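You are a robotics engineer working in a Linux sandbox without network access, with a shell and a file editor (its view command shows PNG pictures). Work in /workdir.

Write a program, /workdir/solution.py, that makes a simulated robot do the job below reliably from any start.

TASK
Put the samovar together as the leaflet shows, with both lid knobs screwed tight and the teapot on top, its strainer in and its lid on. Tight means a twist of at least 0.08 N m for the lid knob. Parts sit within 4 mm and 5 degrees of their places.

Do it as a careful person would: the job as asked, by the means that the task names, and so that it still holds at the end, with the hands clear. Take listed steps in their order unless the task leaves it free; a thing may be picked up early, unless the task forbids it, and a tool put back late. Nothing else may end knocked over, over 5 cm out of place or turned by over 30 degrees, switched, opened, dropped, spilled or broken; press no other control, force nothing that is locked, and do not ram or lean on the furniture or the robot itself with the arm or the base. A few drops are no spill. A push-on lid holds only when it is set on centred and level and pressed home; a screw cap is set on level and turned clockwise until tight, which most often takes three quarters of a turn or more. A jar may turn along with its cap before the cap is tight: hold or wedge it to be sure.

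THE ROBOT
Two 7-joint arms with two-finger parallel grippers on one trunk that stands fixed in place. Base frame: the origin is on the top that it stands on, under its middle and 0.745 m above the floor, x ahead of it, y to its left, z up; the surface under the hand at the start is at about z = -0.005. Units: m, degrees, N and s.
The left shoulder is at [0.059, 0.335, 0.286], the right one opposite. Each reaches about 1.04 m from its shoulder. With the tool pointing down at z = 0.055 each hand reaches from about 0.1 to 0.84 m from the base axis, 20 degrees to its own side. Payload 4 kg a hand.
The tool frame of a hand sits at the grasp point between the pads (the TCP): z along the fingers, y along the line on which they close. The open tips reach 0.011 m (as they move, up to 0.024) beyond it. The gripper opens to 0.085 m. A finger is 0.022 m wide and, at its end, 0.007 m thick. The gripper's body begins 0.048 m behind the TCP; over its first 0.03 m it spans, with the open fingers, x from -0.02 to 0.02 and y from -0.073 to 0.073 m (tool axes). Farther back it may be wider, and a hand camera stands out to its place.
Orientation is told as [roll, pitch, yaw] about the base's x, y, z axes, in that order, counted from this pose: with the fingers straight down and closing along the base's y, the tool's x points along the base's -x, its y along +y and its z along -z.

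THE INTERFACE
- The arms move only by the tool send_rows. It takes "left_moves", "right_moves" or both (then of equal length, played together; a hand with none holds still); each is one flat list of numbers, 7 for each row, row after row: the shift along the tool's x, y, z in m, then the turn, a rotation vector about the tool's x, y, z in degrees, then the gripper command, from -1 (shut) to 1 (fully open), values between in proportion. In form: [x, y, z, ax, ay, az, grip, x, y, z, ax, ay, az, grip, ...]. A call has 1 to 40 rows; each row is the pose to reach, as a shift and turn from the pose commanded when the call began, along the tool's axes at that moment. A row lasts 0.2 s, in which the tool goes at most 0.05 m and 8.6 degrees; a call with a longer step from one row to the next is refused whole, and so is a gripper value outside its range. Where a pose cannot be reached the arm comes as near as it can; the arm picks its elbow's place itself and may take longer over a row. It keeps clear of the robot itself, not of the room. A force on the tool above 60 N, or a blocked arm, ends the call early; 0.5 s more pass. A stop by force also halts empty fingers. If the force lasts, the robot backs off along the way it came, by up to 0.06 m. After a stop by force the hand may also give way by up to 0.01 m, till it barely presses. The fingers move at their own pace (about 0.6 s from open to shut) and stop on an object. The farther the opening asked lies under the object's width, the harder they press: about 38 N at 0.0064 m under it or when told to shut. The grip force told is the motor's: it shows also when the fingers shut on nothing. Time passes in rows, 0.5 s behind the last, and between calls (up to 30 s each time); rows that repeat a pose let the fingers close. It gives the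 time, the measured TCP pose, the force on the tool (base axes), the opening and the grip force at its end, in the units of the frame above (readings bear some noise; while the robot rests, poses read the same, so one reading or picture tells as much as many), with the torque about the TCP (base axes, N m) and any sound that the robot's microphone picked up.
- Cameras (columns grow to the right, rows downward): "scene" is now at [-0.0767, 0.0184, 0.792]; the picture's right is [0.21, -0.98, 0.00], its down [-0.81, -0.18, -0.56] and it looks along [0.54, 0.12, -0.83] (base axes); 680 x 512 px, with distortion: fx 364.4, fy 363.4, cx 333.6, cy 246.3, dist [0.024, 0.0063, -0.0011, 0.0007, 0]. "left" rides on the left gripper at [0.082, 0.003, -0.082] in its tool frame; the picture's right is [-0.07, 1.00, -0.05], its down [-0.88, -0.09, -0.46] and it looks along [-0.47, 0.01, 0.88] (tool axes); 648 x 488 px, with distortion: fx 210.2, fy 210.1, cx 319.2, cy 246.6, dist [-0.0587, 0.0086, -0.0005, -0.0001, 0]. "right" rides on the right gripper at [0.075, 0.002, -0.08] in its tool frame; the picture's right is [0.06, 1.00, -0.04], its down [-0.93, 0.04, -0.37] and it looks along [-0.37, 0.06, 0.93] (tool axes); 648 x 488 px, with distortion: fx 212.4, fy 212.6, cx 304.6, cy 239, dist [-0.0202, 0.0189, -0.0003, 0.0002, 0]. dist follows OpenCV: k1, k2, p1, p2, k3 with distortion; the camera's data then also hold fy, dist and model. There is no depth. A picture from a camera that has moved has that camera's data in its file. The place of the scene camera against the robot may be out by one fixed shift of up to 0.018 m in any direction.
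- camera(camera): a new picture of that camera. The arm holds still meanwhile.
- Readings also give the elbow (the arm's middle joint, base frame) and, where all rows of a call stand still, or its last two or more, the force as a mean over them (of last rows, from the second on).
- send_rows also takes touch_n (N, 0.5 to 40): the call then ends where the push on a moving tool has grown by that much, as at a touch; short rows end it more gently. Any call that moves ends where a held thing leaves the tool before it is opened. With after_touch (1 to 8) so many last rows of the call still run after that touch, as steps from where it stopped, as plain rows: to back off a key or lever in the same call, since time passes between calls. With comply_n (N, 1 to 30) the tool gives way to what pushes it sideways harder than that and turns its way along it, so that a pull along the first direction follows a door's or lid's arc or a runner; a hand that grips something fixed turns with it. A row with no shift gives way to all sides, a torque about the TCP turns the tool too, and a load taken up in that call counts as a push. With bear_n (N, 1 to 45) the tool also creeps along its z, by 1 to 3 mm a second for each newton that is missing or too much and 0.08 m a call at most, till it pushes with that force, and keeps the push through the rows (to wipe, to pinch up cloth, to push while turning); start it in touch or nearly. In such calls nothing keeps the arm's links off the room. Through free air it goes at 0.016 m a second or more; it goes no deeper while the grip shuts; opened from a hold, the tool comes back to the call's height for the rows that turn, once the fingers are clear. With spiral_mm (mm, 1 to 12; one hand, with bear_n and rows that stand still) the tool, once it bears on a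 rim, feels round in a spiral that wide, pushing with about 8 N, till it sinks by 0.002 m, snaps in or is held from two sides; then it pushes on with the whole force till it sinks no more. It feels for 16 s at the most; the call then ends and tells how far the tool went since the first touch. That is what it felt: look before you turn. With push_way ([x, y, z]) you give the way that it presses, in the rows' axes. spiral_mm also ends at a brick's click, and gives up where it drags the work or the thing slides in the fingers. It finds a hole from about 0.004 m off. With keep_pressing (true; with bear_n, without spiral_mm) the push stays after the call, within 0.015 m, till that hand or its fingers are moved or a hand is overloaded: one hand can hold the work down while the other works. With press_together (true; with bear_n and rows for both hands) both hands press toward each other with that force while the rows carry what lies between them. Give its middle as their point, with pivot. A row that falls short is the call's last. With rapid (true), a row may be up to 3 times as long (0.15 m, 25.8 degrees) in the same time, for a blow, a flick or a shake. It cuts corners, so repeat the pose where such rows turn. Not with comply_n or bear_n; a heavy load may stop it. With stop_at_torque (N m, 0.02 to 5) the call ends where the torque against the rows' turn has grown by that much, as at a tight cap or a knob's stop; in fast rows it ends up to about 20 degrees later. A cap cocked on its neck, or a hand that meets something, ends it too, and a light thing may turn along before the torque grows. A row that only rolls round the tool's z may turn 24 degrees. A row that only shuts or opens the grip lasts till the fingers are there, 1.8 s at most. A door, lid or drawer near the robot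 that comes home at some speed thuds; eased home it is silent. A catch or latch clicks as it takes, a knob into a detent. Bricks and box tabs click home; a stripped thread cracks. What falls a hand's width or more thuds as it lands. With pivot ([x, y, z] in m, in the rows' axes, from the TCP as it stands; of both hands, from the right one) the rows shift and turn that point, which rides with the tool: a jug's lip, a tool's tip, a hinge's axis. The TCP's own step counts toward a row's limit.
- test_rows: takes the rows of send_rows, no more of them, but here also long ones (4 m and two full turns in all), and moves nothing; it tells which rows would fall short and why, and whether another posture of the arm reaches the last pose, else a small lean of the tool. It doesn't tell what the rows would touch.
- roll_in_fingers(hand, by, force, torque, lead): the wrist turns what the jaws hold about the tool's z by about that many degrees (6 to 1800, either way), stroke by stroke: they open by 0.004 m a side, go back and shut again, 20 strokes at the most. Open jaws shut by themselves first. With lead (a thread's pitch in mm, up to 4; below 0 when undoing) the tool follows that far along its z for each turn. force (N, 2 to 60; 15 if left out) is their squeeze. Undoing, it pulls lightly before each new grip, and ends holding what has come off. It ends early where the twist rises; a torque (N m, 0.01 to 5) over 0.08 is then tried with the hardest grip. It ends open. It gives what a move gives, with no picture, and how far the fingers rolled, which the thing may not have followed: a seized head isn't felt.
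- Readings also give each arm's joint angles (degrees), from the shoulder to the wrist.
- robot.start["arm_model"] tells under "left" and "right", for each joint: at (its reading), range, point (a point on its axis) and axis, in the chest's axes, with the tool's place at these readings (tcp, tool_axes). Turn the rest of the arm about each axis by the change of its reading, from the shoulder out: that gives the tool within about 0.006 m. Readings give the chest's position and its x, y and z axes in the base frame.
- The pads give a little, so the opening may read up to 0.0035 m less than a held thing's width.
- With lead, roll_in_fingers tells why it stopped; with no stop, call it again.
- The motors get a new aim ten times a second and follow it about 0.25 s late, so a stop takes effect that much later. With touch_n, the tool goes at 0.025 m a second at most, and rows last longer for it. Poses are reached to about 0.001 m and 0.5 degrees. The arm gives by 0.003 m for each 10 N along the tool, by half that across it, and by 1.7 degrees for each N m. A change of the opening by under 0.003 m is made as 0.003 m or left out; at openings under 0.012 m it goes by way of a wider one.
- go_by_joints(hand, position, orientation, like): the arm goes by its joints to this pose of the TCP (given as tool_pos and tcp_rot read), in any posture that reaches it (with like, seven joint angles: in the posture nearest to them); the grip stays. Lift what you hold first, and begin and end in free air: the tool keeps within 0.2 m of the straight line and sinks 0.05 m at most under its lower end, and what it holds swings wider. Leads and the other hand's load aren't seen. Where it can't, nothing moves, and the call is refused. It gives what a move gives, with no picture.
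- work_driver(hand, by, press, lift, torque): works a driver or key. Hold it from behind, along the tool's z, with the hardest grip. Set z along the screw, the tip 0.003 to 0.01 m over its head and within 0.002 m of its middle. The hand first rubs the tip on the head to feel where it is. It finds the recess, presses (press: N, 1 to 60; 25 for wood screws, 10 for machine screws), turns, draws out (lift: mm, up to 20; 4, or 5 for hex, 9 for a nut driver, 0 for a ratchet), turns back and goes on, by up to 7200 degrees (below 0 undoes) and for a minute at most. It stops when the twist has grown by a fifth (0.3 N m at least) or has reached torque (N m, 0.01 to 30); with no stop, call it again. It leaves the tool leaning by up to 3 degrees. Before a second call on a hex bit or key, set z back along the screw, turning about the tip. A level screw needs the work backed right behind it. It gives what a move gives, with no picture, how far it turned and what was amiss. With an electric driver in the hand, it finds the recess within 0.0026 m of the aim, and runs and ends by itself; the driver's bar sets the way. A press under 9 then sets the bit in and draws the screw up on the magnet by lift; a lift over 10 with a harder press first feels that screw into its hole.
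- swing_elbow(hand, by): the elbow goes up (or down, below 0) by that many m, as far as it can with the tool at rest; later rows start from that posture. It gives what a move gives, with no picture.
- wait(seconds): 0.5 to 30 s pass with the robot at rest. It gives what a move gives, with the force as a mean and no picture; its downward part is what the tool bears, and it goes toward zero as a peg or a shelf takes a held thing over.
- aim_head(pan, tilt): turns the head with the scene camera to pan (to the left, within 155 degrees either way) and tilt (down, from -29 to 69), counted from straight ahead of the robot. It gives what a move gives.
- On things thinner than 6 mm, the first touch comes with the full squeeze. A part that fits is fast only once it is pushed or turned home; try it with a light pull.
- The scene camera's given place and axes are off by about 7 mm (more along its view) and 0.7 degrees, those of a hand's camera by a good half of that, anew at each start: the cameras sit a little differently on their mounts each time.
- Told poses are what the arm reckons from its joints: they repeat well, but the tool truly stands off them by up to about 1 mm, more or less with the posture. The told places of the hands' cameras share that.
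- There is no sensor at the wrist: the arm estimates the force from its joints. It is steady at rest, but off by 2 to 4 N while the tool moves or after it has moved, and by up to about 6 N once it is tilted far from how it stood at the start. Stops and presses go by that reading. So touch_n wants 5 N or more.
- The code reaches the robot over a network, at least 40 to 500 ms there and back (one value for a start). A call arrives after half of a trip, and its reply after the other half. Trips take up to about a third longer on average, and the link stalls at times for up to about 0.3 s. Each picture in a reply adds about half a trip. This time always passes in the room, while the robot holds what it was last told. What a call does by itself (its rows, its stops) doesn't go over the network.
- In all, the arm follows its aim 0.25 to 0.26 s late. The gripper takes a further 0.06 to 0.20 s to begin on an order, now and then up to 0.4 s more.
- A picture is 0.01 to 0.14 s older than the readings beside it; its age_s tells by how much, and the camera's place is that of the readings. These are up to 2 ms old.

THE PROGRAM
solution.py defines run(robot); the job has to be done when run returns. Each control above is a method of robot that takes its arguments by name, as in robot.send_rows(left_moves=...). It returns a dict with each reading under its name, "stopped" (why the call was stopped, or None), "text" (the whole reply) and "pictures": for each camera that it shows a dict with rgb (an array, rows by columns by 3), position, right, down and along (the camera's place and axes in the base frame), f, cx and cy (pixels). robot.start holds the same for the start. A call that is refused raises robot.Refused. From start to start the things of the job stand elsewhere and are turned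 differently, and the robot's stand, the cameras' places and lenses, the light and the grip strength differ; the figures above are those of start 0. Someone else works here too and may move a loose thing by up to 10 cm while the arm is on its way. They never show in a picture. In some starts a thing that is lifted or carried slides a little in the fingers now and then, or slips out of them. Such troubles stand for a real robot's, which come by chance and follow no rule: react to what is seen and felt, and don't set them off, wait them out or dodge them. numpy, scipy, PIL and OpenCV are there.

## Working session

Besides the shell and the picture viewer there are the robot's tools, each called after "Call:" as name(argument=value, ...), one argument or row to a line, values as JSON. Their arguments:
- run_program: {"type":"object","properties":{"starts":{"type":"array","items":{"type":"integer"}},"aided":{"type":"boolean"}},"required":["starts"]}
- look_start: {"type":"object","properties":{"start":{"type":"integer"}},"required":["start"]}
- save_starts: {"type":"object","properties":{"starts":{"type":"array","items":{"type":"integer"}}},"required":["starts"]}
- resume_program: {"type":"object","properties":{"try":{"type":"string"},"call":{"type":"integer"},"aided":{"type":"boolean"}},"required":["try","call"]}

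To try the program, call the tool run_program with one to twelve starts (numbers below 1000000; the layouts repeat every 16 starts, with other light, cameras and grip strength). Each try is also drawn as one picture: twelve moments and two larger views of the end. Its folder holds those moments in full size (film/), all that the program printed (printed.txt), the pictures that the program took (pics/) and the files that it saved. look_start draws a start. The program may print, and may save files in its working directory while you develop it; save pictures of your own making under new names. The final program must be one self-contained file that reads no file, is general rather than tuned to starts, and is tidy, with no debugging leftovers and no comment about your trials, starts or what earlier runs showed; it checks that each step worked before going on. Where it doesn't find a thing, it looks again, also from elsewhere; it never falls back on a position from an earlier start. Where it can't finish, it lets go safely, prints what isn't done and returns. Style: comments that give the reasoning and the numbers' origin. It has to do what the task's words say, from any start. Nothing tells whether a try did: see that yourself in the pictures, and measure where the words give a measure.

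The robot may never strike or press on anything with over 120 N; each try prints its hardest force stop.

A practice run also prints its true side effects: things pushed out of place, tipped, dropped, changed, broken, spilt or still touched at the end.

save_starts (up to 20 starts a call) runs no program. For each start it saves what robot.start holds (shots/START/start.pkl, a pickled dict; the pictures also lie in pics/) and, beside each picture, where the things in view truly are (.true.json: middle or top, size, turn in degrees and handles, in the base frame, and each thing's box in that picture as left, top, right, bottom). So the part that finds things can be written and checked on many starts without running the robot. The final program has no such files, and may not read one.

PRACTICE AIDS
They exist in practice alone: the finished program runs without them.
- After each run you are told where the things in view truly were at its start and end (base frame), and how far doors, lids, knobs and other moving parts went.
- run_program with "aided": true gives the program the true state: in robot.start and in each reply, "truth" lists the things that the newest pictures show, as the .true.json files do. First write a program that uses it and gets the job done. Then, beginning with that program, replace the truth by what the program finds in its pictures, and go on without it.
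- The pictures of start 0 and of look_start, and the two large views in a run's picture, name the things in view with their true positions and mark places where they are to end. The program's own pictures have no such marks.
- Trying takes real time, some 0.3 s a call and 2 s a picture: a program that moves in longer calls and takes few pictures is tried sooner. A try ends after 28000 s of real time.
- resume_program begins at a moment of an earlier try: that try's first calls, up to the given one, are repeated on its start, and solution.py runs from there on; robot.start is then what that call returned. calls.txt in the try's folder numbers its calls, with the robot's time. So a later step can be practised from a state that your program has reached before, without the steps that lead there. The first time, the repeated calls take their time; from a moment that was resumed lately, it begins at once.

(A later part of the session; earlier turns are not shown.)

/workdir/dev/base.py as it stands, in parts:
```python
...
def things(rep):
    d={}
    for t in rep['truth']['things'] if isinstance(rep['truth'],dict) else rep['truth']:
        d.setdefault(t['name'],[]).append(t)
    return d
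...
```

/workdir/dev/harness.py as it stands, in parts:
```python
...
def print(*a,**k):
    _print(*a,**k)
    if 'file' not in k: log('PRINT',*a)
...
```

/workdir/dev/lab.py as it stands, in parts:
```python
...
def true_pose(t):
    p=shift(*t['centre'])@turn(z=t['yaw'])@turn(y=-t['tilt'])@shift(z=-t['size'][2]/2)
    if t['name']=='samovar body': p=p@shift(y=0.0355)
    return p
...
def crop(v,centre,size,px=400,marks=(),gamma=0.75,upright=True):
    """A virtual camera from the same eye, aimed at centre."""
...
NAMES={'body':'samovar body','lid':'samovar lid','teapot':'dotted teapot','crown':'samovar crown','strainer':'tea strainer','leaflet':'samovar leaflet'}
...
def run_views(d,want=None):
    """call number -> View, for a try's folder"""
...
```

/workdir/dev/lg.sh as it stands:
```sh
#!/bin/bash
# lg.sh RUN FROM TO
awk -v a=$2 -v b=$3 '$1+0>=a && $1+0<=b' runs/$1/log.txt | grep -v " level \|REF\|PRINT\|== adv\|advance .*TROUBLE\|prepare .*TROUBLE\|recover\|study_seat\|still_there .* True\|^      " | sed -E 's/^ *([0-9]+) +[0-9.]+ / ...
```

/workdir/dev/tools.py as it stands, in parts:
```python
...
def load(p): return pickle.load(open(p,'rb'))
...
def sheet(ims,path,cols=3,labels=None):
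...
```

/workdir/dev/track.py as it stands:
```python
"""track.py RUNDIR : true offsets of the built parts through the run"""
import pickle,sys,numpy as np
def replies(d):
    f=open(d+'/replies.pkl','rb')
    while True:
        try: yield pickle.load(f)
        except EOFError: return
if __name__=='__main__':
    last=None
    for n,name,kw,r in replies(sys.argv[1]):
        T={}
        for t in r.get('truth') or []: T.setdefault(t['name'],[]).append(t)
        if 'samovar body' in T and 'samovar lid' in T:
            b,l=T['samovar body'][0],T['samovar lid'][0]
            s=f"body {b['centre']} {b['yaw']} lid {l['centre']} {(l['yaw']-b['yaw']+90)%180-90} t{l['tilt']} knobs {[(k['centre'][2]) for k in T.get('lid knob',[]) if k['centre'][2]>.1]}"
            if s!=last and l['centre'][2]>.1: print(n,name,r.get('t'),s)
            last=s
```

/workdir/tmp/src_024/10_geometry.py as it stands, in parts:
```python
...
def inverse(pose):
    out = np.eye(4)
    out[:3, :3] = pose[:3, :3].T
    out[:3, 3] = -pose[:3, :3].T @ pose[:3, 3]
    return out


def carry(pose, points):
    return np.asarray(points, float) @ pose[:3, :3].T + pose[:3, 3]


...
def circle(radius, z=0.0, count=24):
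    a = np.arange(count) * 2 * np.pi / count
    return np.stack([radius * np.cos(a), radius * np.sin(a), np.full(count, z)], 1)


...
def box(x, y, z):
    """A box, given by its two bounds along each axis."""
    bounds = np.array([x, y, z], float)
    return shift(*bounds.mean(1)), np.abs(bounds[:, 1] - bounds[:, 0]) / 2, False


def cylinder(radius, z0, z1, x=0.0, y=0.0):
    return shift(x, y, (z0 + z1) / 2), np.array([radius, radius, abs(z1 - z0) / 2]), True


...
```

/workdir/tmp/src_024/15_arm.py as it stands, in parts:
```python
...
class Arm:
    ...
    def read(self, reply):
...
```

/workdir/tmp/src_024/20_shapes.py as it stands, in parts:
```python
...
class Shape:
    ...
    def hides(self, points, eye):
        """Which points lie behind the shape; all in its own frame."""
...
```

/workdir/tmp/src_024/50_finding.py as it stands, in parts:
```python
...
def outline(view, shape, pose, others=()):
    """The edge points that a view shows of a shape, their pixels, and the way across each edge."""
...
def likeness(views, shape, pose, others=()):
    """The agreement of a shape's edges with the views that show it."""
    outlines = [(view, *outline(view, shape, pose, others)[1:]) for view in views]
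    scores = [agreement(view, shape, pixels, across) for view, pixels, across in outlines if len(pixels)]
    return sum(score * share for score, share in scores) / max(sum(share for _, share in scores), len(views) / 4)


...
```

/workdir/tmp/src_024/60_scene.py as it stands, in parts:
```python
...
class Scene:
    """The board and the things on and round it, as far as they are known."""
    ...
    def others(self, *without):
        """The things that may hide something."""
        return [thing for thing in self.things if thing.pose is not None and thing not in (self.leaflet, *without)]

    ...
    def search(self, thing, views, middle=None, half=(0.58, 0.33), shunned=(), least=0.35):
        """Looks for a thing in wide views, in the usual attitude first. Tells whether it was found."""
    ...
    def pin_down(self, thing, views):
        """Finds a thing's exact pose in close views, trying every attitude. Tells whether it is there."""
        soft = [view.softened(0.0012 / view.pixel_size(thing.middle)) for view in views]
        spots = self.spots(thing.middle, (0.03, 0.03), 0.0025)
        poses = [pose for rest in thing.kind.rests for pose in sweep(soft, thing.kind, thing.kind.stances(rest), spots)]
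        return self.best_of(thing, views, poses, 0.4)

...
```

```bash
cd /workdir && grep -H " seek " runs/02[0-4]*/log.txt | sed -E 's#runs/##; s#/log.txt: *# #; s/  +/ /g' | awk '{ $3=""; print }' | cut -c1-110 | head -150
```

```text
021_start104 136  seek lid knob -> err[ 0.1 -0.9 3.1] tilt 179.7/0 like 0.14
022_start208 145  seek lid knob -> err[ 0.1 0.3 -0.2] tilt 0.2/0 like 0.19
022_start210 376  seek teapot lid TROUBLE the right arm stopped: the arm fell short like -1.00
022_start210 386  seek teapot lid -> err[ 1.5 0. -0. ] tilt 138.0/140 like 0.23
022_start212 193  seek lid knob -> err[-0.5 0.3 -0.4] tilt 90.1/90 like 0.29
022_start213 192  seek lid knob -> err[ 0.9 1.1 -0.4] tilt 90.0/90 like 0.26
022_start214 202  seek lid knob -> err[-1.1 1.6 -1.3] tilt 0.4/0 like 0.15
022_start214 326  seek lid knob -> err[ 6.9 -3. -13.8] tilt 0.1/65 like -0.03
022_start214 347  seek lid knob -> err[ 1.9 -0.2 -14.5] tilt 0.4/65 like 0.18
022_start214 367  seek lid knob -> err[227.3 11.5 -25.9] tilt 0.0/65 like 0.67
022_start214 410  seek lid knob -> err[-752.1 117.8 -135.1] tilt 179.8/65 like 0.40 [8s]
022_start217 324  seek teapot -> err[-1. 1.1 1.3] tilt 0.5/0 yaw 0.2 like 0.59
022_start222 350  seek lid knob -> err[-0.6 0.9 -1.7] tilt 0.3/5 like 0.16
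022_start223 56  seek tap handle -> err[-109.4 -5.3 1.4] tilt 0.5/0 yaw -6.0 like 0.23 [22s]
022_start223 74  seek tap handle TROUBLE the right arm stopped: the arm fell short like -1.00
022_start223 84  seek tap handle -> err[ 0.7 -0.2 -0.2] tilt 0.4/0 yaw 0.0 like 0.40 [6s]
023_start226 140  seek lid knob -> err[-0.2 -1.7 -0.4] tilt 90.0/90 like -0.00
023_start226 189  seek lid knob -> err[ 0.5 -0.8 -0.8] tilt 0.3/0 like 0.04
023_start230 338  seek teapot -> err[-1.1 -1.7 1.9] tilt 0.3/0 yaw 0.1 like 0.57
023_start232 58  seek tap handle -> err[-1. 0.1 1.2] tilt 0.5/0 yaw 0.2 like 0.33 [23s]
023_start232 270  seek lid knob -> err[-1.3 -0.3 -0.4] tilt 0.2/0 like 0.49
023_start232 447  seek strainer -> err[-7.5 6.5 -0.3] tilt 0.5/180 like 0.17
023_start232 540  seek strainer -> err[-2. -0.4 -0.7] tilt 179.9/180 like 0.20 [4s]
023_start232 640  seek strainer -> err[-1.9 -0.3 -0.8] tilt 179.8/180 like 0.14 [6s]
023_start232 689  seek strainer -> err[-2. -0.9 -0.6] tilt 179.8/180 like 0.17 [5s]
023_start232 787  seek strainer -> err[-1.2 -0.1 -0.3] tilt 180.0/180 like 0.17 [5s]
023_start238 169  seek lid knob -> err[-1.3 -0.4 -0.4] tilt 0.2/0 like 0.10
023_start239 120  seek lid knob -> err[ 0.6 0.4 -0.7] tilt 90.1/90 like 0.13
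023_start239 417  seek teapot -> err[ 0.4 -0.4 2. ] tilt 0.3/0 yaw -0.2 like 0.54
024_start240 74  seek tap handle -> err[ 0.4 -0.5 0.9] tilt 99.9/101 yaw -0.0 like 0.25 [5s]
024_start240 103  seek tap handle -> err[ 1. -1. 2.6] tilt 108.2/101 yaw 1.0 like 0.52 [3s]
024_start240 160  seek tap handle -> err[ -6.4 -26.6 2. ] tilt 100.0/101 yaw -1.1 like 0.15 [4s]
024_start240 212  seek tap handle -> err[ -6.3 -26.7 2. ] tilt 100.0/101 yaw 0.3 like 0.19 [23s]
024_start240 261  seek tap handle -> err[ -9.1 -16.9 17.3] tilt 0.5/101 yaw -79.4 like 0.17 [24s]
024_start240 317  seek tap handle -> err[ -6.6 -26.8 2. ] tilt 100.0/101 yaw -0.9 like 0.16 [22s]
024_start240 369  seek tap handle -> err[ -6.2 -26.9 2.3] tilt 100.0/101 yaw -0.1 like 0.21 [25s]
024_start241 253  seek lid knob -> err[0. 1.5 0.1] tilt 90.1/90 like 0.35
024_start241 476  seek strainer -> err[-474.8 -12.9 745.4] tilt 179.4/74 like 0.49 [43s]
024_start241 483  seek strainer -> err[-478.2 -11.5 718. ] tilt 6.6/74 like 0.78
024_start241 498  seek strainer -> err[-478.5 -11.2 717.7] tilt 5.5/74 like 0.78
024_start241 510  seek strainer -> err[-479.6 -11.3 718.5] tilt 7.5/74 like 0.79
024_start241 549  seek strainer -> err[-225.1 -656.6 741.5] tilt 74.6/74 like 0.19 [39s]
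024_start241 594  seek strainer -> err[-400.5 -612.5 739.3] tilt 75.2/74 like 0.24 [40s]
024_start241 609  seek strainer -> err[-235.4 -644.9 743.1] tilt 75.6/74 like 0.12 [8s]
024_start241 648  seek strainer -> err[-299.2 -722.5 737.6] tilt 179.4/74 like 0.12 [42s]
024_start241 691  seek strainer -> err[-478.9 -13.2 717. ] tilt 3.3/74 like 0.68 [13s]
024_start241 738  seek strainer TROUBLE the strainer was not found like 0.20
024_start241 747  seek strainer -> err[-603.6 23.9 742.4] tilt 74.7/74 like 0.14 [5s]
024_start241 759  seek strainer -> err[-478.8 -13.2 724.9] tilt 7.8/74 like 0.78 [4s]
024_start241 774  seek strainer -> err[-479.9 -11.5 717.5] tilt 6.6/74 like 0.78
024_start241 786  seek strainer -> err[-480. -11.1 717.3] tilt 6.7/74 like 0.81
024_start243 140  seek lid knob -> err[-0. -1.2 -0.5] tilt 90.1/90 like 0.14
024_start243 286  seek lid knob -> err[-1. 0.6 -1.1] tilt 89.9/90 like 0.78
024_start243 444  seek crown -> err[ -0.2 4.4 -26.5] tilt 9.9/175 like 0.61
024_start243 563  seek strainer -> err[-46.6 172.5 4.2] tilt 75.1/180 like 0.20 [5s]
024_start243 602  seek strainer -> err[-328.6 392.2 -11. ] tilt 179.7/180 like 0.15 [40s]
024_start243 625  seek strainer -> err[-329. 406.7 -8.9] tilt 179.4/180 like 0.24 [6s]
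024_start243 633  seek strainer -> err[-338.2 395.1 -8.9] tilt 0.2/180 like 0.18 [5s]
024_start243 681  seek strainer -> err[-337.2 397.4 -8.7] tilt 0.2/180 like 0.21
024_start243 703  seek strainer -> err[-337.8 393.3 -6.6] tilt 0.1/180 like 0.25 [7s]
024_start243 780  seek strainer -> err[-337.3 393.2 -6. ] tilt 0.2/180 like 0.20
024_start243 830  seek strainer -> err[-337.8 395.1 -8. ] tilt 0.2/180 like 0.22 [5s]
024_start244 142  seek lid knob -> err[-0.9 -0.2 0.9] tilt 0.1/0 like 0.82
024_start244 372  seek strainer -> err[ 0.3 2.4 -5.2] tilt 0.2/180 like 0.40
024_start244 480  seek teapot lid -> err[-0. -0.3 0.1] tilt 0.1/0 like 0.25
024_start245 62  seek tap handle -> err[-0.4 0.4 1.8] tilt 0.1/0 yaw 2.2 like 0.33
024_start245 148  seek lid knob -> err[ 1.9 0.5 -0.2] tilt 90.0/90 like 0.77
024_start245 209  seek lid knob -> err[-1.1 -1.7 0. ] tilt 90.1/90 like 0.28
024_start245 267  seek lid knob -> err[-1. 0.1 0. ] tilt 0.3/0 like 0.23
024_start245 463  seek crown -> err[ 17.8 -222.1 8.4] tilt 97.3/59 like 0.53 [9s]
024_start245 478  seek crown -> err[ -25.2 -162.5 -5.9] tilt 84.6/59 like 0.42 [14s]
024_start245 492  seek crown -> err[-0.6 0.5 -0.7] tilt 60.1/59 like 0.18 [12s]
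024_start245 597  seek teapot TROUBLE the teapot was not found like 0.19
024_start245 631  seek teapot -> err[ 94.6 -420.5 -20.8] tilt 0.7/57 yaw -62.4 like 0.22 [5s]
024_start245 671  seek teapot TROUBLE the teapot was not found like 0.18
024_start245 709  seek teapot -> err[-1.4 -1.3 -5.1] tilt 1.2/57 yaw -0.8 like 0.16 [5s]
024_start245 753  seek teapot -> err[-1.3 -0.9 -4.5] tilt 0.5/57 yaw 163.8 like 0.15 [5s]
024_start245 801  seek teapot TROUBLE the teapot was not found like 0.16
024_start245 835  seek teapot TROUBLE the teapot was not found like 0.20
024_start245 872  seek teapot TROUBLE the teapot was not found like 0.14
024_start245 906  seek teapot TROUBLE the teapot was not found like 0.18
024_start245 942  seek teapot TROUBLE the teapot was not found like 0.13
024_start245 983  seek teapot TROUBLE the teapot was not found like 0.22
024_start245 1019  seek teapot TROUBLE the teapot was not found like 0.17
024_start245 1055  seek teapot TROUBLE the teapot was not found like 0.13
024_start245 1090  seek teapot TROUBLE the teapot was not found like 0.18
024_start245 1126  seek teapot TROUBLE the teapot was not found like 0.21
024_start246 91  seek lid -> err[-0.3 -4.4 0. ] tilt 2.3/180 yaw 18.7 like 0.29
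024_start246 282  seek lid -> err[6.5 0.1 1.2] tilt 1.3/180 yaw 48.7 like 0.38
024_start247 92  seek lid -> err[-0.2 1.2 0.1] tilt 0.3/0 yaw -0.7 like 0.60
024_start247 168  seek lid knob -> err[-0.2 0.2 0.2] tilt 90.0/90 like 0.19
024_start247 310  seek lid knob -> err[-0.9 1.3 0.4] tilt 89.9/90 like 0.41
024_start247 478  seek crown -> err[ 0.4 0.2 -1.2] tilt 0.1/0 like 0.16
024_start247 603  seek strainer -> err[ 389.2 -210.1 161.8] tilt 0.2/0 like 0.00 [4s]
024_start247 625  seek strainer -> err[ 353.6 -339.5 -8.1] tilt 87.9/0 like 0.37 [7s]
024_start247 643  seek strainer -> err[ 539.9 -463.9 -4.5] tilt 75.1/0 like 0.23 [8s]
024_start247 661  seek strainer -> err[ 539.4 -463.5 -4.6] tilt 75.0/0 like 0.16 [7s]
024_start247 679  seek strainer -> err[ 432.5 -348.3 -4.6] tilt 77.7/0 like 0.42 [7s]
024_start247 700  seek strainer -> err[ 391.5 -513.6 -5.7] tilt 0.0/0 like 0.08 [7s]
024_start247 746  seek strainer -> err[-369.7 -314.8 -2.2] tilt 75.6/0 like 0.20 [53s]
024_start247 778  seek strainer -> err[-376.7 -286.9 -4.5] tilt 75.2/0 like 0.22 [47s]
024_start247 779  seek strainer -> err[-440.5 -77.9 -4.6] tilt 75.1/0 like 0.36
024_start247 780  seek strainer -> err[-425.2 -77.3 -4.5] tilt 75.0/0 like 0.45
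024_start247 781  seek strainer -> err[-435.9 -78.7 -4.6] tilt 75.0/0 like 0.36
024_start247 782  seek strainer -> err[-366.5 -82.4 -4.4] tilt 75.0/0 like 0.34
024_start247 786  seek strainer -> err[-449.9 -42.8 -4.4] tilt 75.6/0 like 0.47
024_start247 787  seek strainer -> err[-404.3 -79.1 -4.5] tilt 75.0/0 like 0.54
024_start247 790  seek strainer -> err[-454.2 -60.6 -6.4] tilt 74.8/0 like 0.20
024_start248 59  seek tap handle -> err[-1.4 -0.4 0.3] tilt 0.3/0 yaw -1.2 like 0.34 [23s]
024_start248 93  seek tap handle -> err[ 1.6 -0.9 -0.1] tilt 99.9/101 yaw -1.3 like 0.22 [6s]
024_start248 211  seek lid -> err[-0.1 -0.1 -1. ] tilt 0.5/0 yaw 0.0 like 0.66
024_start248 243  seek lid -> err[-0.8 -1.2 0.2] tilt 0.4/0 yaw 2.9 like 0.64
024_start248 394  seek lid knob -> err[-1.4 0.3 -0.9] tilt 90.0/90 like 0.30
024_start248 569  seek crown -> err[-1.7 -0.5 -2. ] tilt 0.1/0 like 0.45
024_start248 699  seek teapot lid -> err[-0.5 -0.9 0.7] tilt 0.1/0 like 0.25
024_start249 368  seek strainer -> err[ 1.6 4.7 -22.3] tilt 19.0/180 like 0.56
024_start250 344  seek crown -> err[-720.1 -793.3 749.1] tilt 59.4/59 like 0.40 [12s]
024_start250 399  seek crown -> err[ -978.3 -1142.8 753.6] tilt 90.3/59 like 0.25 [90s]
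024_start250 440  seek crown -> err[-1465.6 -788.2 747.9] tilt 89.0/59 like 0.22 [95s]
024_start250 441  seek crown -> err[-1475. -721.2 750. ] tilt 90.1/59 like 0.53
024_start250 445  seek crown -> err[-1476.6 -727.3 749.6] tilt 90.8/59 like 0.35 [5s]
024_start250 448  seek crown -> err[-1510.8 -718.2 749.9] tilt 91.1/59 like 0.39 [4s]
024_start250 451  seek crown -> err[-1380.4 -723.4 749.1] tilt 90.8/59 like 0.13 [5s]
024_start250 452  seek crown -> err[-1464.2 -723.7 749.9] tilt 90.1/59 like 0.60
024_start250 482  seek crown -> err[ -332.2 -1209.3 736.9] tilt 60.4/59 like 0.22 [88s]
024_start250 527  seek crown -> err[ -313.6 -1221.6 737.1] tilt 61.6/59 like 0.24 [88s]
024_start250 573  seek crown -> err[ -318.5 -1221.1 736.7] tilt 60.1/59 like 0.14 [92s]
024_start250 626  seek crown -> err[-583.8 -903.1 751.8] tilt 59.3/59 like 0.30 [78s]
024_start250 647  seek crown -> err[-706.7 -744.7 750.2] tilt 91.1/59 like 0.34 [12s]
024_start250 687  seek crown -> err[ -337.1 -1204.2 737.5] tilt 61.0/59 like 0.23 [74s]
024_start250 734  seek crown -> err[-967.9 -529.1 731.4] tilt 60.0/59 like 0.35 [87s]
024_start253 71  seek tap handle -> err[ 0.2 -0.6 1.1] tilt 0.3/0 yaw 0.7 like 0.64
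024_start253 168  seek lid -> err[ 6.5 -6.3 3.2] tilt 0.6/180 yaw 49.1 like 0.41 [7s]
024_start253 328  seek lid -> err[ 0.5 -7. 2.3] tilt 1.1/180 yaw 73.3 like 0.41
024_start253 392  seek lid -> err[ 2.8 -9.5 0.6] tilt 1.7/180 yaw 73.3 like 0.38
024_start253 432  seek lid -> err[12.4 -9.3 0. ] tilt 1.4/180 yaw 69.3 like 0.33
024_start255 114  seek lid knob -> err[ 0.6 0.8 -0.7] tilt 90.1/90 like 0.71
024_start255 152  seek lid knob -> err[ 0.4 1.6 -0.3] tilt 90.0/90 like 0.22
024_start255 424  seek crown -> err[ -56.3 -263.8 -23.8] tilt 89.6/175 like 0.47 [15s]
024_start255 441  seek crown -> err[ -63.8 -265.5 8.2] tilt 60.8/175 like 0.33 [15s]
024_start255 459  seek crown -> err[ -6.8 -13.9 -6.3] tilt 0.4/175 like 0.14 [15s]
024_start255 485  seek crown -> err[ 4.1 -3.7 -4. ] tilt 179.8/175 like 0.21 [12s]
024_start255 508  seek crown -> err[ 8.4 -3.3 -4.7] tilt 179.7/175 like 0.51 [13s]
024_start255 525  seek crown -> err[ 8.9 -2.9 -3.3] tilt 179.5/175 like 0.52 [13s]
024_start255 541  seek crown -> err[ 8. -2.4 -5.3] tilt 179.6/175 like 0.55 [12s]
024_start255 582  seek crown -> err[ 213.5 -102.5 5.1] tilt 64.3/175 like 0.32 [106s]
024_start255 626  seek crown -> err[ 576.5 -520.8 -1.5] tilt 60.7/175 like 0.31 [103s]
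024_start255 641  seek crown -> err[ 725. -650.4 -0.9] tilt 59.8/175 like 0.10 [9s]
024_start255 645  seek crown -> err[ 876.2 -774.1 -0.9] tilt 60.3/175 like 0.20 [6s]
```

```bash
cd /workdir && cat > dev/likes.py <<'EOF'
import re,glob,collections,numpy as np,sys
for what in ('study','pin_askew','still_there','check_hold','level'):
    D=collections.defaultdict(lambda:([],[]))
    for f in sorted(glob.glob('runs/0%s*/log.txt'%(sys.argv[1] if len(sys.argv)>1 else '2[0-4]'))):
        held=None
        for l in open(f):
            m=re.search(r'REF \w+ ([a-z ]+) \[',l)
            if m: held=m.group(1)
            if f' {what} ' not in l or 'TROUBLE' in l: continue
            k=re.search(r'(teapot lid|tap handle|lid knob|strainer|teapot|crown|lid|body)',l); k=held if what=='check_hold' else k.group(1)
            like=float(re.search(r'like (-?[\d.]+)',l).group(1))
            if what=='still_there': D[k][' False ' in l].append(like); continue
            e=re.search(r'err\[([^\]]*)\] tilt ([\d.]+)/(\d+)',l)
            if not e: continue
            v=np.array(e.group(1).split(),float); bad=np.linalg.norm(v)>6 or abs(float(e.group(2))-float(e.group(3)))>12
            D[k+(' (tilted)' if int(e.group(3))>10 and not bad else '')][bool(bad)].append(like)
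    print(what)
    for k,(g,b) in sorted(D.items()): print('  %-22s n=%3d'%(k,len(g)),np.round(np.percentile(g,[0,5,50,100]),2) if g else '',' bad',sorted(b)[::-1][:12])
EOF
python3 dev/likes.py
```

```text
study
  crown                  n= 37 [0.76 0.76 0.8  0.85]  bad [0.56, 0.43]
  crown (tilted)         n=  9 [0.58 0.61 0.71 0.8 ]  bad []
  lid                    n= 44 [0.65 0.68 0.72 0.79]  bad [0.52, 0.5, 0.5, 0.49, 0.49, 0.49, 0.49, 0.49, 0.48, 0.48, 0.47, 0.47]
  lid knob               n= 78 [0.56 0.75 0.87 0.95]  bad [0.54, 0.44]
  lid knob (tilted)      n=178 [0.55 0.61 0.78 0.92]  bad []
  strainer               n= 31 [0.69 0.69 0.77 0.84]  bad [0.65, 0.63, 0.6, 0.6, 0.59, 0.58, 0.57, 0.51, 0.47, 0.46, 0.46, 0.42]
  strainer (tilted)      n= 20 [0.58 0.64 0.71 0.79]  bad []
  tap handle             n= 47 [0.48 0.62 0.78 0.86]  bad [0.44]
  tap handle (tilted)    n= 13 [0.55 0.56 0.63 0.75]  bad []
  teapot                 n= 34 [0.49 0.52 0.55 0.62]  bad []
  teapot lid             n= 26 [0.74 0.75 0.82 0.9 ]  bad []
  teapot lid (tilted)    n= 19 [0.64 0.65 0.66 0.81]  bad []
pin_askew
  crown                  n= 32 [0.72 0.73 0.77 0.8 ]  bad [0.51, 0.43, 0.18, 0.17, 0.15, 0.1, 0.09, 0.09, 0.06, 0.03, 0.01, 0.01]
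  lid                    n= 50 [0.55 0.58 0.64 0.77]  bad [0.17]
  lid knob               n= 90 [0.52 0.63 0.78 0.95]  bad [0.91, 0.89, 0.84, 0.79, 0.6, 0.58, 0.54, 0.22, 0.04, 0.02, -0.0, -0.01]
  strainer               n= 28 [0.66 0.67 0.74 0.82]  bad [0.65, 0.63, 0.6, 0.6, 0.59, 0.58, 0.51, 0.47, 0.46, 0.42, 0.35, 0.19]
  tap handle             n= 61 [0.51 0.61 0.69 0.82]  bad [0.58, 0.56, 0.08, 0.04]
  teapot                 n= 34 [0.48 0.51 0.56 0.62]  bad [0.3, 0.21, 0.17, 0.08]
  teapot lid             n= 23 [0.55 0.62 0.7  0.78]  bad []
still_there
  body                   n= 40 [0.49 0.5  0.57 0.7 ]  bad [0.56]
  crown                  n= 77 [0.31 0.72 0.82 0.88]  bad [0.26, 0.24, 0.24, 0.22, 0.16]
  lid                    n=143 [0.31 0.34 0.69 0.82]  bad [0.3, 0.29, 0.28, 0.28]
  lid knob               n=418 [0.41 0.61 0.84 0.97]  bad [0.08, 0.02]
  strainer               n=112 [0.34 0.49 0.77 0.9 ]  bad [0.29, 0.2]
  tap handle             n=114 [0.52 0.71 0.8  0.91]  bad [0.45]
  teapot                 n= 66 [0.42 0.46 0.59 0.64]  bad []
  teapot lid             n= 56 [0.6  0.66 0.82 0.91]  bad []Traceback (most recent call last):
  File "/workdir/dev/likes.py", line 16, in <module>
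    D[k+(' (tilted)' if int(e.group(3))>10 and not bad else '')][bool(bad)].append(like)
      ~^^~~~~~~~~~~~~~~~~~~~~~~~~~~~~~~~~~~~~~~~~~~~~~~~~~~~~~~
TypeError: unsupported operand type(s) for +: 'NoneType' and 'str'
```

```bash
cd /workdir && cat > dev/cases.py <<'EOF'
"""exec after lab.py: recorded seek / study steps."""
import re
def steps(d,what):
    """(state call, first call, last call, thing name, line)"""
    out=[]; st=0; prev=0
    for l in open(d+'/log.txt'):
        m=re.match(r' *(\d+) +[\d.]+ +(.*)',l)
        if not m: continue
        n,rest=int(m.group(1)),m.group(2)
        if rest.startswith('== advance'): st=prev=n
        if rest.startswith(what+' '):
            out.append((st,prev,n,re.search(r'(teapot lid|tap handle|lid knob|strainer|teapot|crown|lid|body)',rest).group(1),rest.strip()))
        if re.match('seek|study|inspect|study_seat',rest): prev=n
    return out
FIX=[box((-0.15,0.02),(-0.06,0.06),(-0.1,1)),box((-0.15,0.09),(-0.06,0.06),(-0.1,0.14))]
for x,y,z in((0.059,0.335,0.286),(0.059,-0.335,0.286)):
    FIX+=[cylinder(0.048,-0.1,z,x,y),cylinder(0.085,z-0.09,z+0.06,x,y),box((x-0.057,x+0.057),(y-0.057,y+0.057),(-0.1,0.004))]
def scene_at(d,n):
    st=load(d+'/state%04d.pkl'%n); sc=Scene(st['board'],[],FIX); sc.tints=st['tints']
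    for t,p in zip(sc.things,st['poses']): t.pose=p
    sc.built=[sc.things[i] for i in st['built']]
    return sc
def thing_of(sc,name):
    c=[t for t in sc.things if t.kind.name==name]
    return min(c,key=lambda t:(t.pose is not None)+2*(t in sc.built))
def true_of(sc,thing,V):
    ts=None
    for v in V: ts=[t for t in v.truth or [] if t['name']==NAMES.get(thing.kind.name,thing.kind.name)] or ts
    if not ts: return None
    twin=[t for t in sc.things if t.kind is thing.kind and t is not thing and t.pose is not None]
    return true_pose(max(ts,key=lambda t:math.dist(t['centre'],twin[0].middle) if twin else 0))
def show(V,kind,poses,path,size=0.16,px=260,cols=5,centre=None):
    c=carry(poses[0],kind.middle) if centre is None else centre
    ims=[crop(v,c,size,px,[(outline(v,kind.shape,P)[0][::2],col) for P,col in zip(poses,((0,255,0),(0,0,255),(255,128,0))) if P is not None]) for v in V]
    sheet(ims,path,cols,[v.camera for v in V])
EOF
grep -A12 get_bearings runs/024_start243/log.txt | cut -c1-100; cat > tmp/t1.py <<'EOF'
exec(open('/workdir/dev/lab.py').read()); exec(open('/workdir/dev/cases.py').read())
d='runs/024_start243'
S=[s for s in steps(d,'seek') if s[3]=='strainer'][:2]
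VV=[]
for st,a,b,name,l in S:
    V=list(run_views(d,range(a+1,b+1)).values()); sc=scene_at(d,st); t=thing_of(sc,name); P=true_of(sc,t,V)
    print(l,len(V),P[:3,3],likeness(V,t.kind.shape,P,sc.others(t)),[round(likeness([v],t.kind.shape,P,sc.others(t)),2) for v in V])
    VV+=V
show(VV[:15],t.kind,[P],'tmp/a.png',0.25,240)
EOF
export OMP_NUM_THREADS=1 OPENBLAS_NUM_THREADS=1; python3 tmp/t1.py
```

```text
  33   81.6 get_bearings  ->  
      body err[-0.6  0.  -0.5] tilt 0.4/0 yaw 0.0
      leaflet err[ 1.9  0.2 -1.1] tilt 1.1/0 yaw -0.5
      lid err[-0.2 -0.1  0.9] tilt 0.4/0 yaw 0.1
      teapot err[-0.2 -0.3  1.6] tilt 0.3/0 yaw 0.3
      crown err[-0.6  0.6 -0.5] tilt 0.2/0
      wooden block err[-0.   1.   0.1] tilt 0.3/0
      teapot lid err[-0.1  0.2  0.1] tilt 0.3/0
      strainer err[-0.5  0.4  0. ] tilt 0.5/0
      tap handle err[0.1 0.7 2.2] tilt 0.6/0 yaw 0.5
      lid knob err[-0.1 -0.  -0.2] tilt 90.1/90
      lid knob err[-0.6  0.2 -0.7] tilt 90.1/90 [40s]
  33   81.6 == advance tap handle
seek strainer ->  err[-46.6 172.5   4.2] tilt 75.1/180 like 0.20 [5s] 4 [ 0.475  -0.134   0.0395] 0.5822916582596204 [0.0, np.float64(0.58), 0.0, 0.0]
seek strainer ->  err[-328.6  392.2  -11. ] tilt 179.7/180 like 0.15 [40s] 15 [ 0.475  -0.134   0.0395] 0.5034990349719651 [0.0, np.float64(0.56), 0.0, 0.0, 0.0, np.float64(0.46), np.float64(0.54), 0.0, 0.0, np.float64(0.52), 0.0, 0.0, np.float64(0.44), 0.0, 0.0]
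```

View /workdir/tmp/a.png

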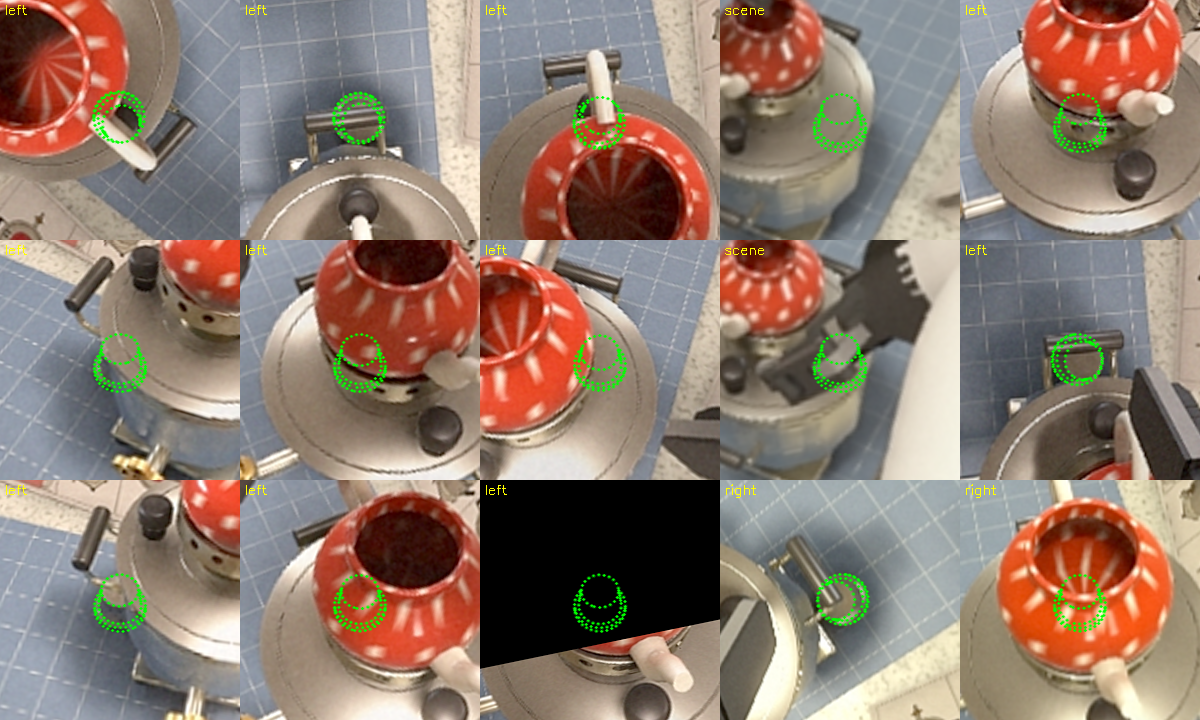

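```bash
cd /workdir && grep -B4 "study .*TROUBLE.*like -1.00" runs/02[2-4]*/log.txt | sed -E 's#runs/##; s#/log.txt[:-] *# #; s/  +/ /g' | cut -c1-150 | head -50; echo; cat runs/02[2-4]*/printed.txt | sed -E 's/[-0-9.\[]+/N/g; s/left|right/X/' | cut -c1-70 | sed -E 's/ +N.*//' | sort | uniq -c | sort -rn | head -30
```

```text
022_start214 375 911.1 PRINT Trouble: the lid knob is not where it was.
022_start214 375 911.1 recover -> 
022_start214 375 911.1 == advance lid knob
022_start214 410 993.5 seek lid knob -> err[-752.1 117.8 -135.1] tilt 179.8/65 like 0.40 [8s]
022_start214 410 993.5 study left lid knob TROUBLE the left hand can get no view of [-0.23 -0.01 0.01] like -1.00
--
022_start214 410 993.5 advance lid knob TROUBLE the left hand can get no view of [-0.23 -0.01 0.01] like -1.00
022_start214 410 993.5 PRINT Trouble: the left hand can get no view of [-0.23 -0.01 0.01].
022_start214 410 993.5 recover -> 
022_start214 410 993.5 == advance lid knob
022_start214 410 993.5 study left lid knob TROUBLE the left hand can get no view of [-0.23 -0.01 0.01] like -1.00
--
022_start214 410 993.5 advance lid knob TROUBLE the left hand can get no view of [-0.23 -0.01 0.01] like -1.00
022_start214 410 993.5 PRINT Trouble: the left hand can get no view of [-0.23 -0.01 0.01].
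022_start214 410 993.5 recover -> 
022_start214 410 993.5 == advance lid knob
022_start214 410 993.5 study left lid knob TROUBLE the left hand can get no view of [-0.23 -0.01 0.01] like -1.00
--
022_start214 410 993.5 advance lid knob TROUBLE the left hand can get no view of [-0.23 -0.01 0.01] like -1.00
022_start214 410 993.5 PRINT Trouble: the left hand can get no view of [-0.23 -0.01 0.01].
022_start214 410 993.5 recover -> 
022_start214 410 993.5 == advance lid knob
022_start214 410 993.5 study left lid knob TROUBLE the left hand can get no view of [-0.23 -0.01 0.01] like -1.00
--
022_start214 410 993.5 advance lid knob TROUBLE the left hand can get no view of [-0.23 -0.01 0.01] like -1.00
022_start214 410 993.5 PRINT Trouble: the left hand can get no view of [-0.23 -0.01 0.01].
022_start214 410 993.5 recover -> 
022_start214 410 993.5 == advance lid knob
022_start214 410 993.5 study left lid knob TROUBLE the left hand can get no view of [-0.23 -0.01 0.01] like -1.00
--
022_start214 410 993.5 advance lid knob TROUBLE the left hand can get no view of [-0.23 -0.01 0.01] like -1.00
022_start214 410 993.5 PRINT Trouble: the left hand can get no view of [-0.23 -0.01 0.01].
022_start214 410 993.5 recover -> 
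022_start214 410 993.5 == advance lid knob
022_start214 410 993.5 study left lid knob TROUBLE the left hand can get no view of [-0.23 -0.01 0.01] like -1.00
--
024_start240 152 367.0 recover TROUBLE the right arm stopped: it fell short like -1.00
024_start240 152 367.0 PRINT Trouble: the right arm stopped: it fell short.
024_start240 152 367.0 recover -> 
024_start240 152 367.0 == advance tap handle
024_start240 152 367.0 study right tap handle TROUBLE the tap handle is not where it was like -1.00
--
024_start240 171 418.1 advance tap handle TROUBLE the fingers met something on their way to the tap handle like 0.78
024_start240 171 418.1 PRINT Trouble: the fingers met something on their way to the tap handle.
024_start240 173 421.2 recover -> 
024_start240 173 421.2 == advance tap handle
024_start240 173 421.2 study left tap handle TROUBLE the tap handle is not where it was like -1.00
--
024_start240 220 561.5 advance tap handle TROUBLE the fingers met something on their way to the tap handle like 0.73
024_start240 220 561.5 PRINT Trouble: the fingers met something on their way to the tap handle.

     35 Trouble: the strainer is not where it wasN
     32 Trouble: the fingers shut to
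     30 Trouble: the crown is not where it wasN
     29 Trouble: the X arm stopped: practice dropN
     29 Trouble: no hand can take the lid knob where it liesN
     20 The samovar is put togetherN
     18 Trouble: the X arm stopped: stopped in row
     14 Trouble: no hand can take the teapot lid where it liesN
     12 Trouble: the teapot was not foundN
     12 Trouble: the X arm has no free way to
     11 Trouble: the lid knob is not where it wasN
      8 Trouble: the tap handle is not where it wasN
      7 Trouble: the X arm stopped: the arm fell shortN
      6 Trouble: the X hand can get no view of
      5 Trouble: the lid is not where it wasN
      5 Trouble: the fingers met something on their way to the tap handleN
      4 Trouble: the teapot is not where it wasN
      4 Trouble: the strainer does not sit in the fingers as it shouldN
      4 Trouble: the strainer could not be put in its placeN
      4 Trouble: no hand can take the crown where it liesN
      4 Not done: strainer, teapot lidN
      3 Trouble: the lid knob could not be put in its placeN
      3 Not done: lid knob, crown, teapot, strainer, teapot lidN
      2 Trouble: the lid knob hangs askewN
      2 Trouble: the lid could not be put in its placeN
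      2 Trouble: the knob did not come tightN
      2 Trouble: the crown hangs askewN
      2 Trouble: the crown could not be put in its placeN
      2 Trouble: no hand can take the strainer where it liesN
      2 Not done: lid, lid knob, lid knob, crown, teapot, strainer, teapot lid
```

```bash
cd /workdir && dev/lg.sh 024_start240 60 225 | cut -c1-135; cat > tmp/t1.py <<'EOF'
exec(open('/workdir/dev/lab.py').read()); exec(open('/workdir/dev/cases.py').read())
d='runs/024_start240'
S=[s for s in steps(d,'study') if 160<s[2]<172][:1]
VV=[]
for st,a,b,name,l in S:
    V=list(run_views(d,range(a+1,b+5)).values()); sc=scene_at(d,173); t=thing_of(sc,name); P=true_of(sc,t,V)
    print(l,len(V),P[:3,3],carry(inverse(sc.body.pose),t.middle))
    VV+=V
show(VV[:4],t.kind,[t.pose],'tmp/a.png',0.2,300,4)
EOF
export OMP_NUM_THREADS=1 OPENBLAS_NUM_THREADS=1; python3 tmp/t1.py
```

```text
63 pin_askew tap handle False err[-40.9 -47.8 95.7] tilt 0.0/101 yaw -46.6 like 0.04
63 inspect right tap handle TROUBLE the tap handle is not where it was like 0.16
74 seek tap handle -> err[ 0.4 -0.5 0.9] tilt 99.9/101 yaw -0.0 like 0.25 [5s]
80 study right tap handle -> err[-0.1 -0.2 0.1] tilt 100.1/101 yaw 0.1 like 0.75 
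80 prepare tap handle -> plan(-106 right grasp(w0.021 tilt 110) to [0.285 0.279 0.018] tilt 100) False [6s]
87 close_on right tap handle grasp(w0.021 tilt 110) -> 0.0208
90 ! send_rows practice drop 
91 note_fall tap handle -> at [0.4175 0.2162 0.083 ] 
103 seek tap handle -> err[ 1. -1. 2.6] tilt 108.2/101 yaw 1.0 like 0.52 [3s]
110 study right tap handle -> err[-0.1 -0.3 0.3] tilt 100.0/101 yaw 0.3 like 0.60 
110 prepare tap handle -> plan(-97 right grasp(w0.061 tilt 100) to [0.263 0.288 0.018] tilt 100) False [7s]
116 ! send_rows stopped in row 2 (right hand): the held thing left the tool
116 close_on right tap handle grasp(w0.061 tilt 100) TROUBLE the fingers shut to 0 mm on the tap handle like -1.00
123 study left tap handle -> err[-2. -1.3 -2.3] tilt 100.2/101 yaw 0.8 like 0.71 
130 study right tap handle -> err[-0.2 -0.1 -0. ] tilt 100.0/101 yaw 0.7 like 0.73 
130 prepare tap handle -> plan(-98 right grasp(w0.061 tilt 100) to [0.263 0.288 0.018] tilt 100) False [11s]
136 close_on right tap handle grasp(w0.061 tilt 100) TROUBLE the fingers shut to 4 mm on the tap handle like -1.00
144 study right tap handle -> err[-1.1 0.3 0.2] tilt 100.1/101 yaw 0.4 like 0.72 
144 prepare tap handle -> plan(-116 right grasp(w0.063 tilt 100) to [0.263 0.288 0.018] tilt 100) False [7s]
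150 close_on right tap handle grasp(w0.063 tilt 100) TROUBLE the fingers shut to 30 mm on the tap handle like -1.00
152 study right tap handle TROUBLE the tap handle is not where it was like -1.00
160 seek tap handle -> err[ -6.4 -26.6 2. ] tilt 100.0/101 yaw -1.1 like 0.15 [4s]
167 study right tap handle -> err[-0.4 -0.1 -0.4] tilt 100.0/101 yaw 0.0 like 0.75 
167 prepare tap handle -> plan(-136 right grasp(w0.038 tilt 100) to [0.285 0.341 0.018] tilt 100) False [6s]
171 ! send_rows stopped in row 13 (right hand): the force on the tool changed by as much as was asked
173 study left tap handle TROUBLE the tap handle is not where it was like -1.00
212 seek tap handle -> err[ -6.3 -26.7 2. ] tilt 100.0/101 yaw 0.3 like 0.19 [23s]
216 study left tap handle -> err[-0.7 -0.5 0.2] tilt 100.0/101 yaw 0.5 like 0.57 
216 prepare tap handle -> plan(-133 left grasp(w0.038 tilt 100) to [0.508 0.078 0.018] tilt 100) False [6s]
220 ! send_rows stopped in row 12 (left hand): the force on the tool changed by as much as was asked
222 study right tap handle TROUBLE the tap handle is not where it was like -1.00Traceback (most recent call last):
  File "/workdir/tmp/t1.py", line 7, in <module>
    print(l,len(V),P[:3,3],carry(inverse(sc.body.pose),t.middle))
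                                                       ^^^^^^^^
  File "/workdir/src/25_parts.py", line 42, in middle
    return carry(self.pose, self.kind.middle)
  File "/workdir/src/10_geometry.py", line 67, in carry
    return np.asarray(points, float) @ pose[:3, :3].T + pose[:3, 3]
                                       ~~~~^^^^^^^^
TypeError: 'NoneType' object is not subscriptable
```

View /workdir/tmp/a.png

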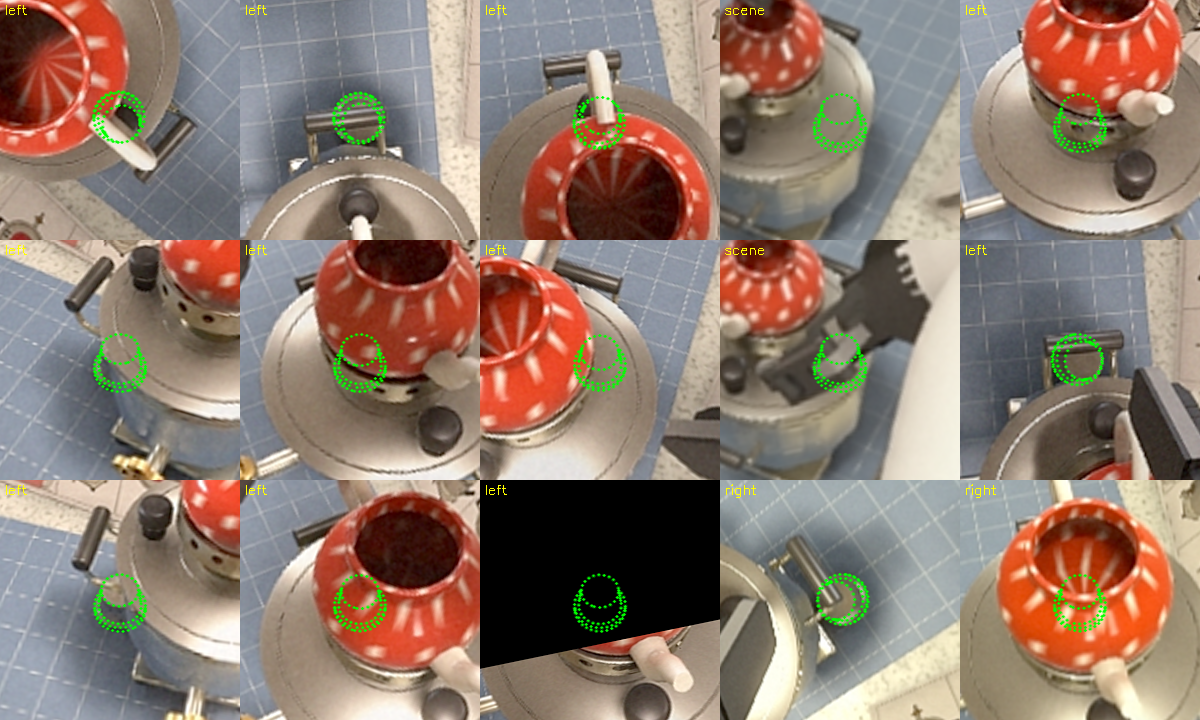

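```bash
cd /workdir && sed -i 's/scene_at(d,173); t=thing_of(sc,name); P=true_of(sc,t,V)/scene_at(d,173); t=thing_of(sc,name); P=t.pose=true_of(sc,t,V)/' tmp/t1.py; export OMP_NUM_THREADS=1 OPENBLAS_NUM_THREADS=1; python3 tmp/t1.py
```

```text
study right tap handle ->  err[-0.4 -0.1 -0.4] tilt 100.0/101 yaw 0.0 like 0.75 3 [0.4636 0.1319 0.0191] [ 0.0962 -0.1442  0.009 ]
```

View /workdir/tmp/a.png

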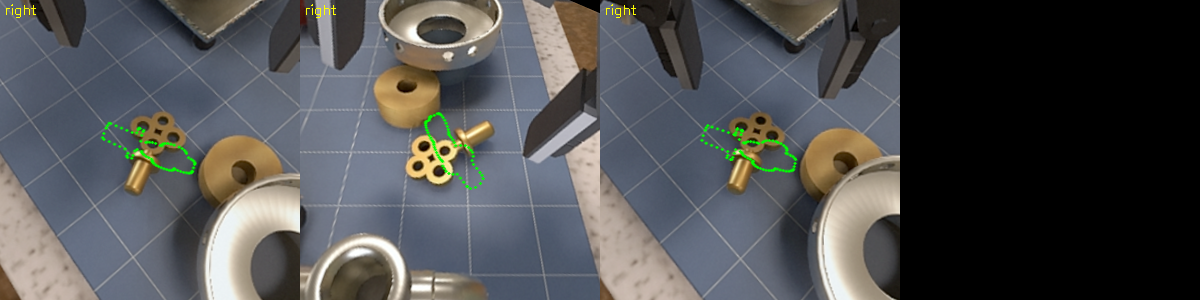

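```bash
cd /workdir && cat dev/fake.py | head -40; cat dev/mc.py; cat > tmp/t1.py <<'EOF'
exec(open('/workdir/dev/lab.py').read()); exec(open('/workdir/dev/cases.py').read())
d='runs/024_start240'
sc=scene_at(d,152); t=sc.tap
V=list(run_views(d,range(161,168)).values()); t.pose=true_of(sc,t,V); print(sc.pin_down(t,V[-2:]),t.middle)
for o in sc.others(t): print(o.kind.name,o.middle,[bool(o.hides([t.middle],t.middle+e)[0]) for e in circle(0.08,0.16,6)])
EOF
export OMP_NUM_THREADS=1 OPENBLAS_NUM_THREADS=1; python3 tmp/t1.py
```

```text
import pickle,sys,json,numpy as np
sys.path.insert(0,'/workdir'); sys.path.insert(0,'/workdir/dev')
from scipy.spatial.transform import Rotation as Rot
import base
class Fake:
    class Refused(Exception): pass
    def __init__(s,n):
        s.start=pickle.load(open(f'/workdir/shots/{n}/start.pkl','rb')); s.r=dict(s.start)
        import tools
        s.start['truth']=s.r['truth']=[t for v in tools.truth(n).values() for t in v]
    def send_rows(s,left_moves=None,right_moves=None,**kw):
        h='left' if left_moves else 'right'; rows=np.reshape(left_moves or right_moves,(-1,7))
        p=np.array(s.r[h+'_tool_pos']); R=base.rpy2R(s.r[h+'_tcp_rot'])
        prev=np.zeros(7)
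        for r in rows:
            assert np.linalg.norm(r[:3]-prev[:3])<0.05
            prev=r
        s.r=dict(s.r); p=p+R@r[:3]; R=R@Rot.from_rotvec(r[3:6],degrees=True).as_matrix()
        s.r[h+'_tool_pos']=list(p.round(4).tolist()); s.r[h+'_tcp_rot']=base.R2rpy(R).round(2).tolist(); s.r[h+'_gripper_width']=float((r[6]+1)*0.0425)
        q=base.posture(h,p,R)
        if q is not None: s.r[h+'_joint angles']=list(q)
        if hasattr(s,'hook'): s.hook(h,s.r)
        s.r['t']+=0.2*len(rows)+0.7
        return s.r
    def camera(s,camera): return s.r
"""mc.py PARTINDEX MODE SEED N: a part lies anywhere (MODE near: beside the body) in any rest."""
import sys; A=sys.argv[1:]; sys.argv=sys.argv[:1]
exec(open('/workdir/dev/dry.py').read())
k,mode,seed,N=int(A[0]),A[1],int(A[2]),int(A[3])
for i in range(seed,seed+N):
    rng=np.random.default_rng(i); n=int(rng.integers(16)); note=[]
    def change(j,part):
        sc=j.scene; kind=part.kind; S=Solids(sc.obstacles(part))
        while True:
            rest=kind.rests[-1 if kind is TEAPOT_LID else min(len(kind.rests)-1,int(rng.choice([1,1,1,1,2,3])))]
            if mode=='near': p=carry(sc.body.pose@turn(z=rng.uniform(0,360)),[rng.uniform(0.07,0.15),0,0])
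            else: p=carry(sc.board,[rng.uniform(-0.42,0.42),rng.uniform(-0.19,0.22),0])
            p=sc.spots(p,(0,0),0.01)[0]; P=shift(*p)@turn(z=rng.uniform(0,360))@rest
            if p[2]<0.05 and S.gap(carry(P,kind.skin))>0.001: break
        part.pose=P; note.append(f'{carry(inverse(sc.body.pose),p)[:2].round(3)} {p[:2].round(2)} t{tilt_of(P):.0f} h{heading((inverse(sc.body.pose)@P)[:,2]):.0f}')
    r=dry(n,change,[k]); print(i,n,*note,r,flush=True)
True [0.433  0.1388 0.0127]
body [ 0.4078 -0.0325  0.0838] [False, False, False, False, False, False]
lid [ 0.5945 -0.2056  0.0223] [False, False, False, False, False, False]
teapot [0.1911 0.1498 0.04  ] [False, False, False, False, False, False]
crown [0.3559 0.1993 0.0281] [False, False, False, False, False, False]
wooden block [0.4408 0.1598 0.0135] [True, True, True, True, True, True]
teapot lid [0.1725 0.3301 0.0088] [False, False, False, False, False, False]
strainer [ 0.7548 -0.1453  0.0226] [False, False, False, False, False, False]
lid knob [ 0.678  -0.0057  0.017 ] [False, False, False, False, False, False]
lid knob [ 0.7225 -0.0653  0.0161] [False, False, False, False, False, False]
```

```bash
cd /workdir && cat dev/falls.py | head -30; export OMP_NUM_THREADS=1 OPENBLAS_NUM_THREADS=1; python3 dev/falls.py $(ls -d runs/01[4-9]* runs/02[0-3]*) 2>&1 | cut -c1-170 | tail -40
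```

```text
"""Where dropped things ended."""
exec(open('/workdir/dev/lab.py').read())
import re
for d in sys.argv[1:]:
    L=open(d+'/log.txt').read().splitlines(); R={n:r for n,name,kw,r in replies(d)}
    for i,l in enumerate(L):
        m=re.match(r'\s*(\d+)\s+[\d.]+ note_fall (.*?)\s+->\s+at \[(.*)\]',l)
        if not m: continue
        n,name,p=int(m[1]),m[2],np.array(m[3].split(),float); real='practice' not in L[i-1]; out=''
        for k in range(n+4,n+40):
            ts=[t for t in R.get(k,{}).get('truth') or [] if t['name']==NAMES.get(name,name)]
            if ts: t=min(ts,key=lambda t:math.dist(t['centre'][:2],p[:2])+(t['centre'][2]>.1)*.1); out=f"{np.round(t['centre'],3)} d={math.dist(t['centre'][:2],p[:2]):.2f} tilt {t['tilt']}"; break
        print(d[5:],'REAL' if real else 'prac',name,p.round(2),'->',out)
Traceback (most recent call last):
  File "/workdir/dev/falls.py", line 5, in <module>
    L=open(d+'/log.txt').read().splitlines(); R={n:r for n,name,kw,r in replies(d)}
      ~~~~^^^^^^^^^^^^^^
FileNotFoundError: [Errno 2] No such file or directory: 'runs/014_start14/log.txt'
```

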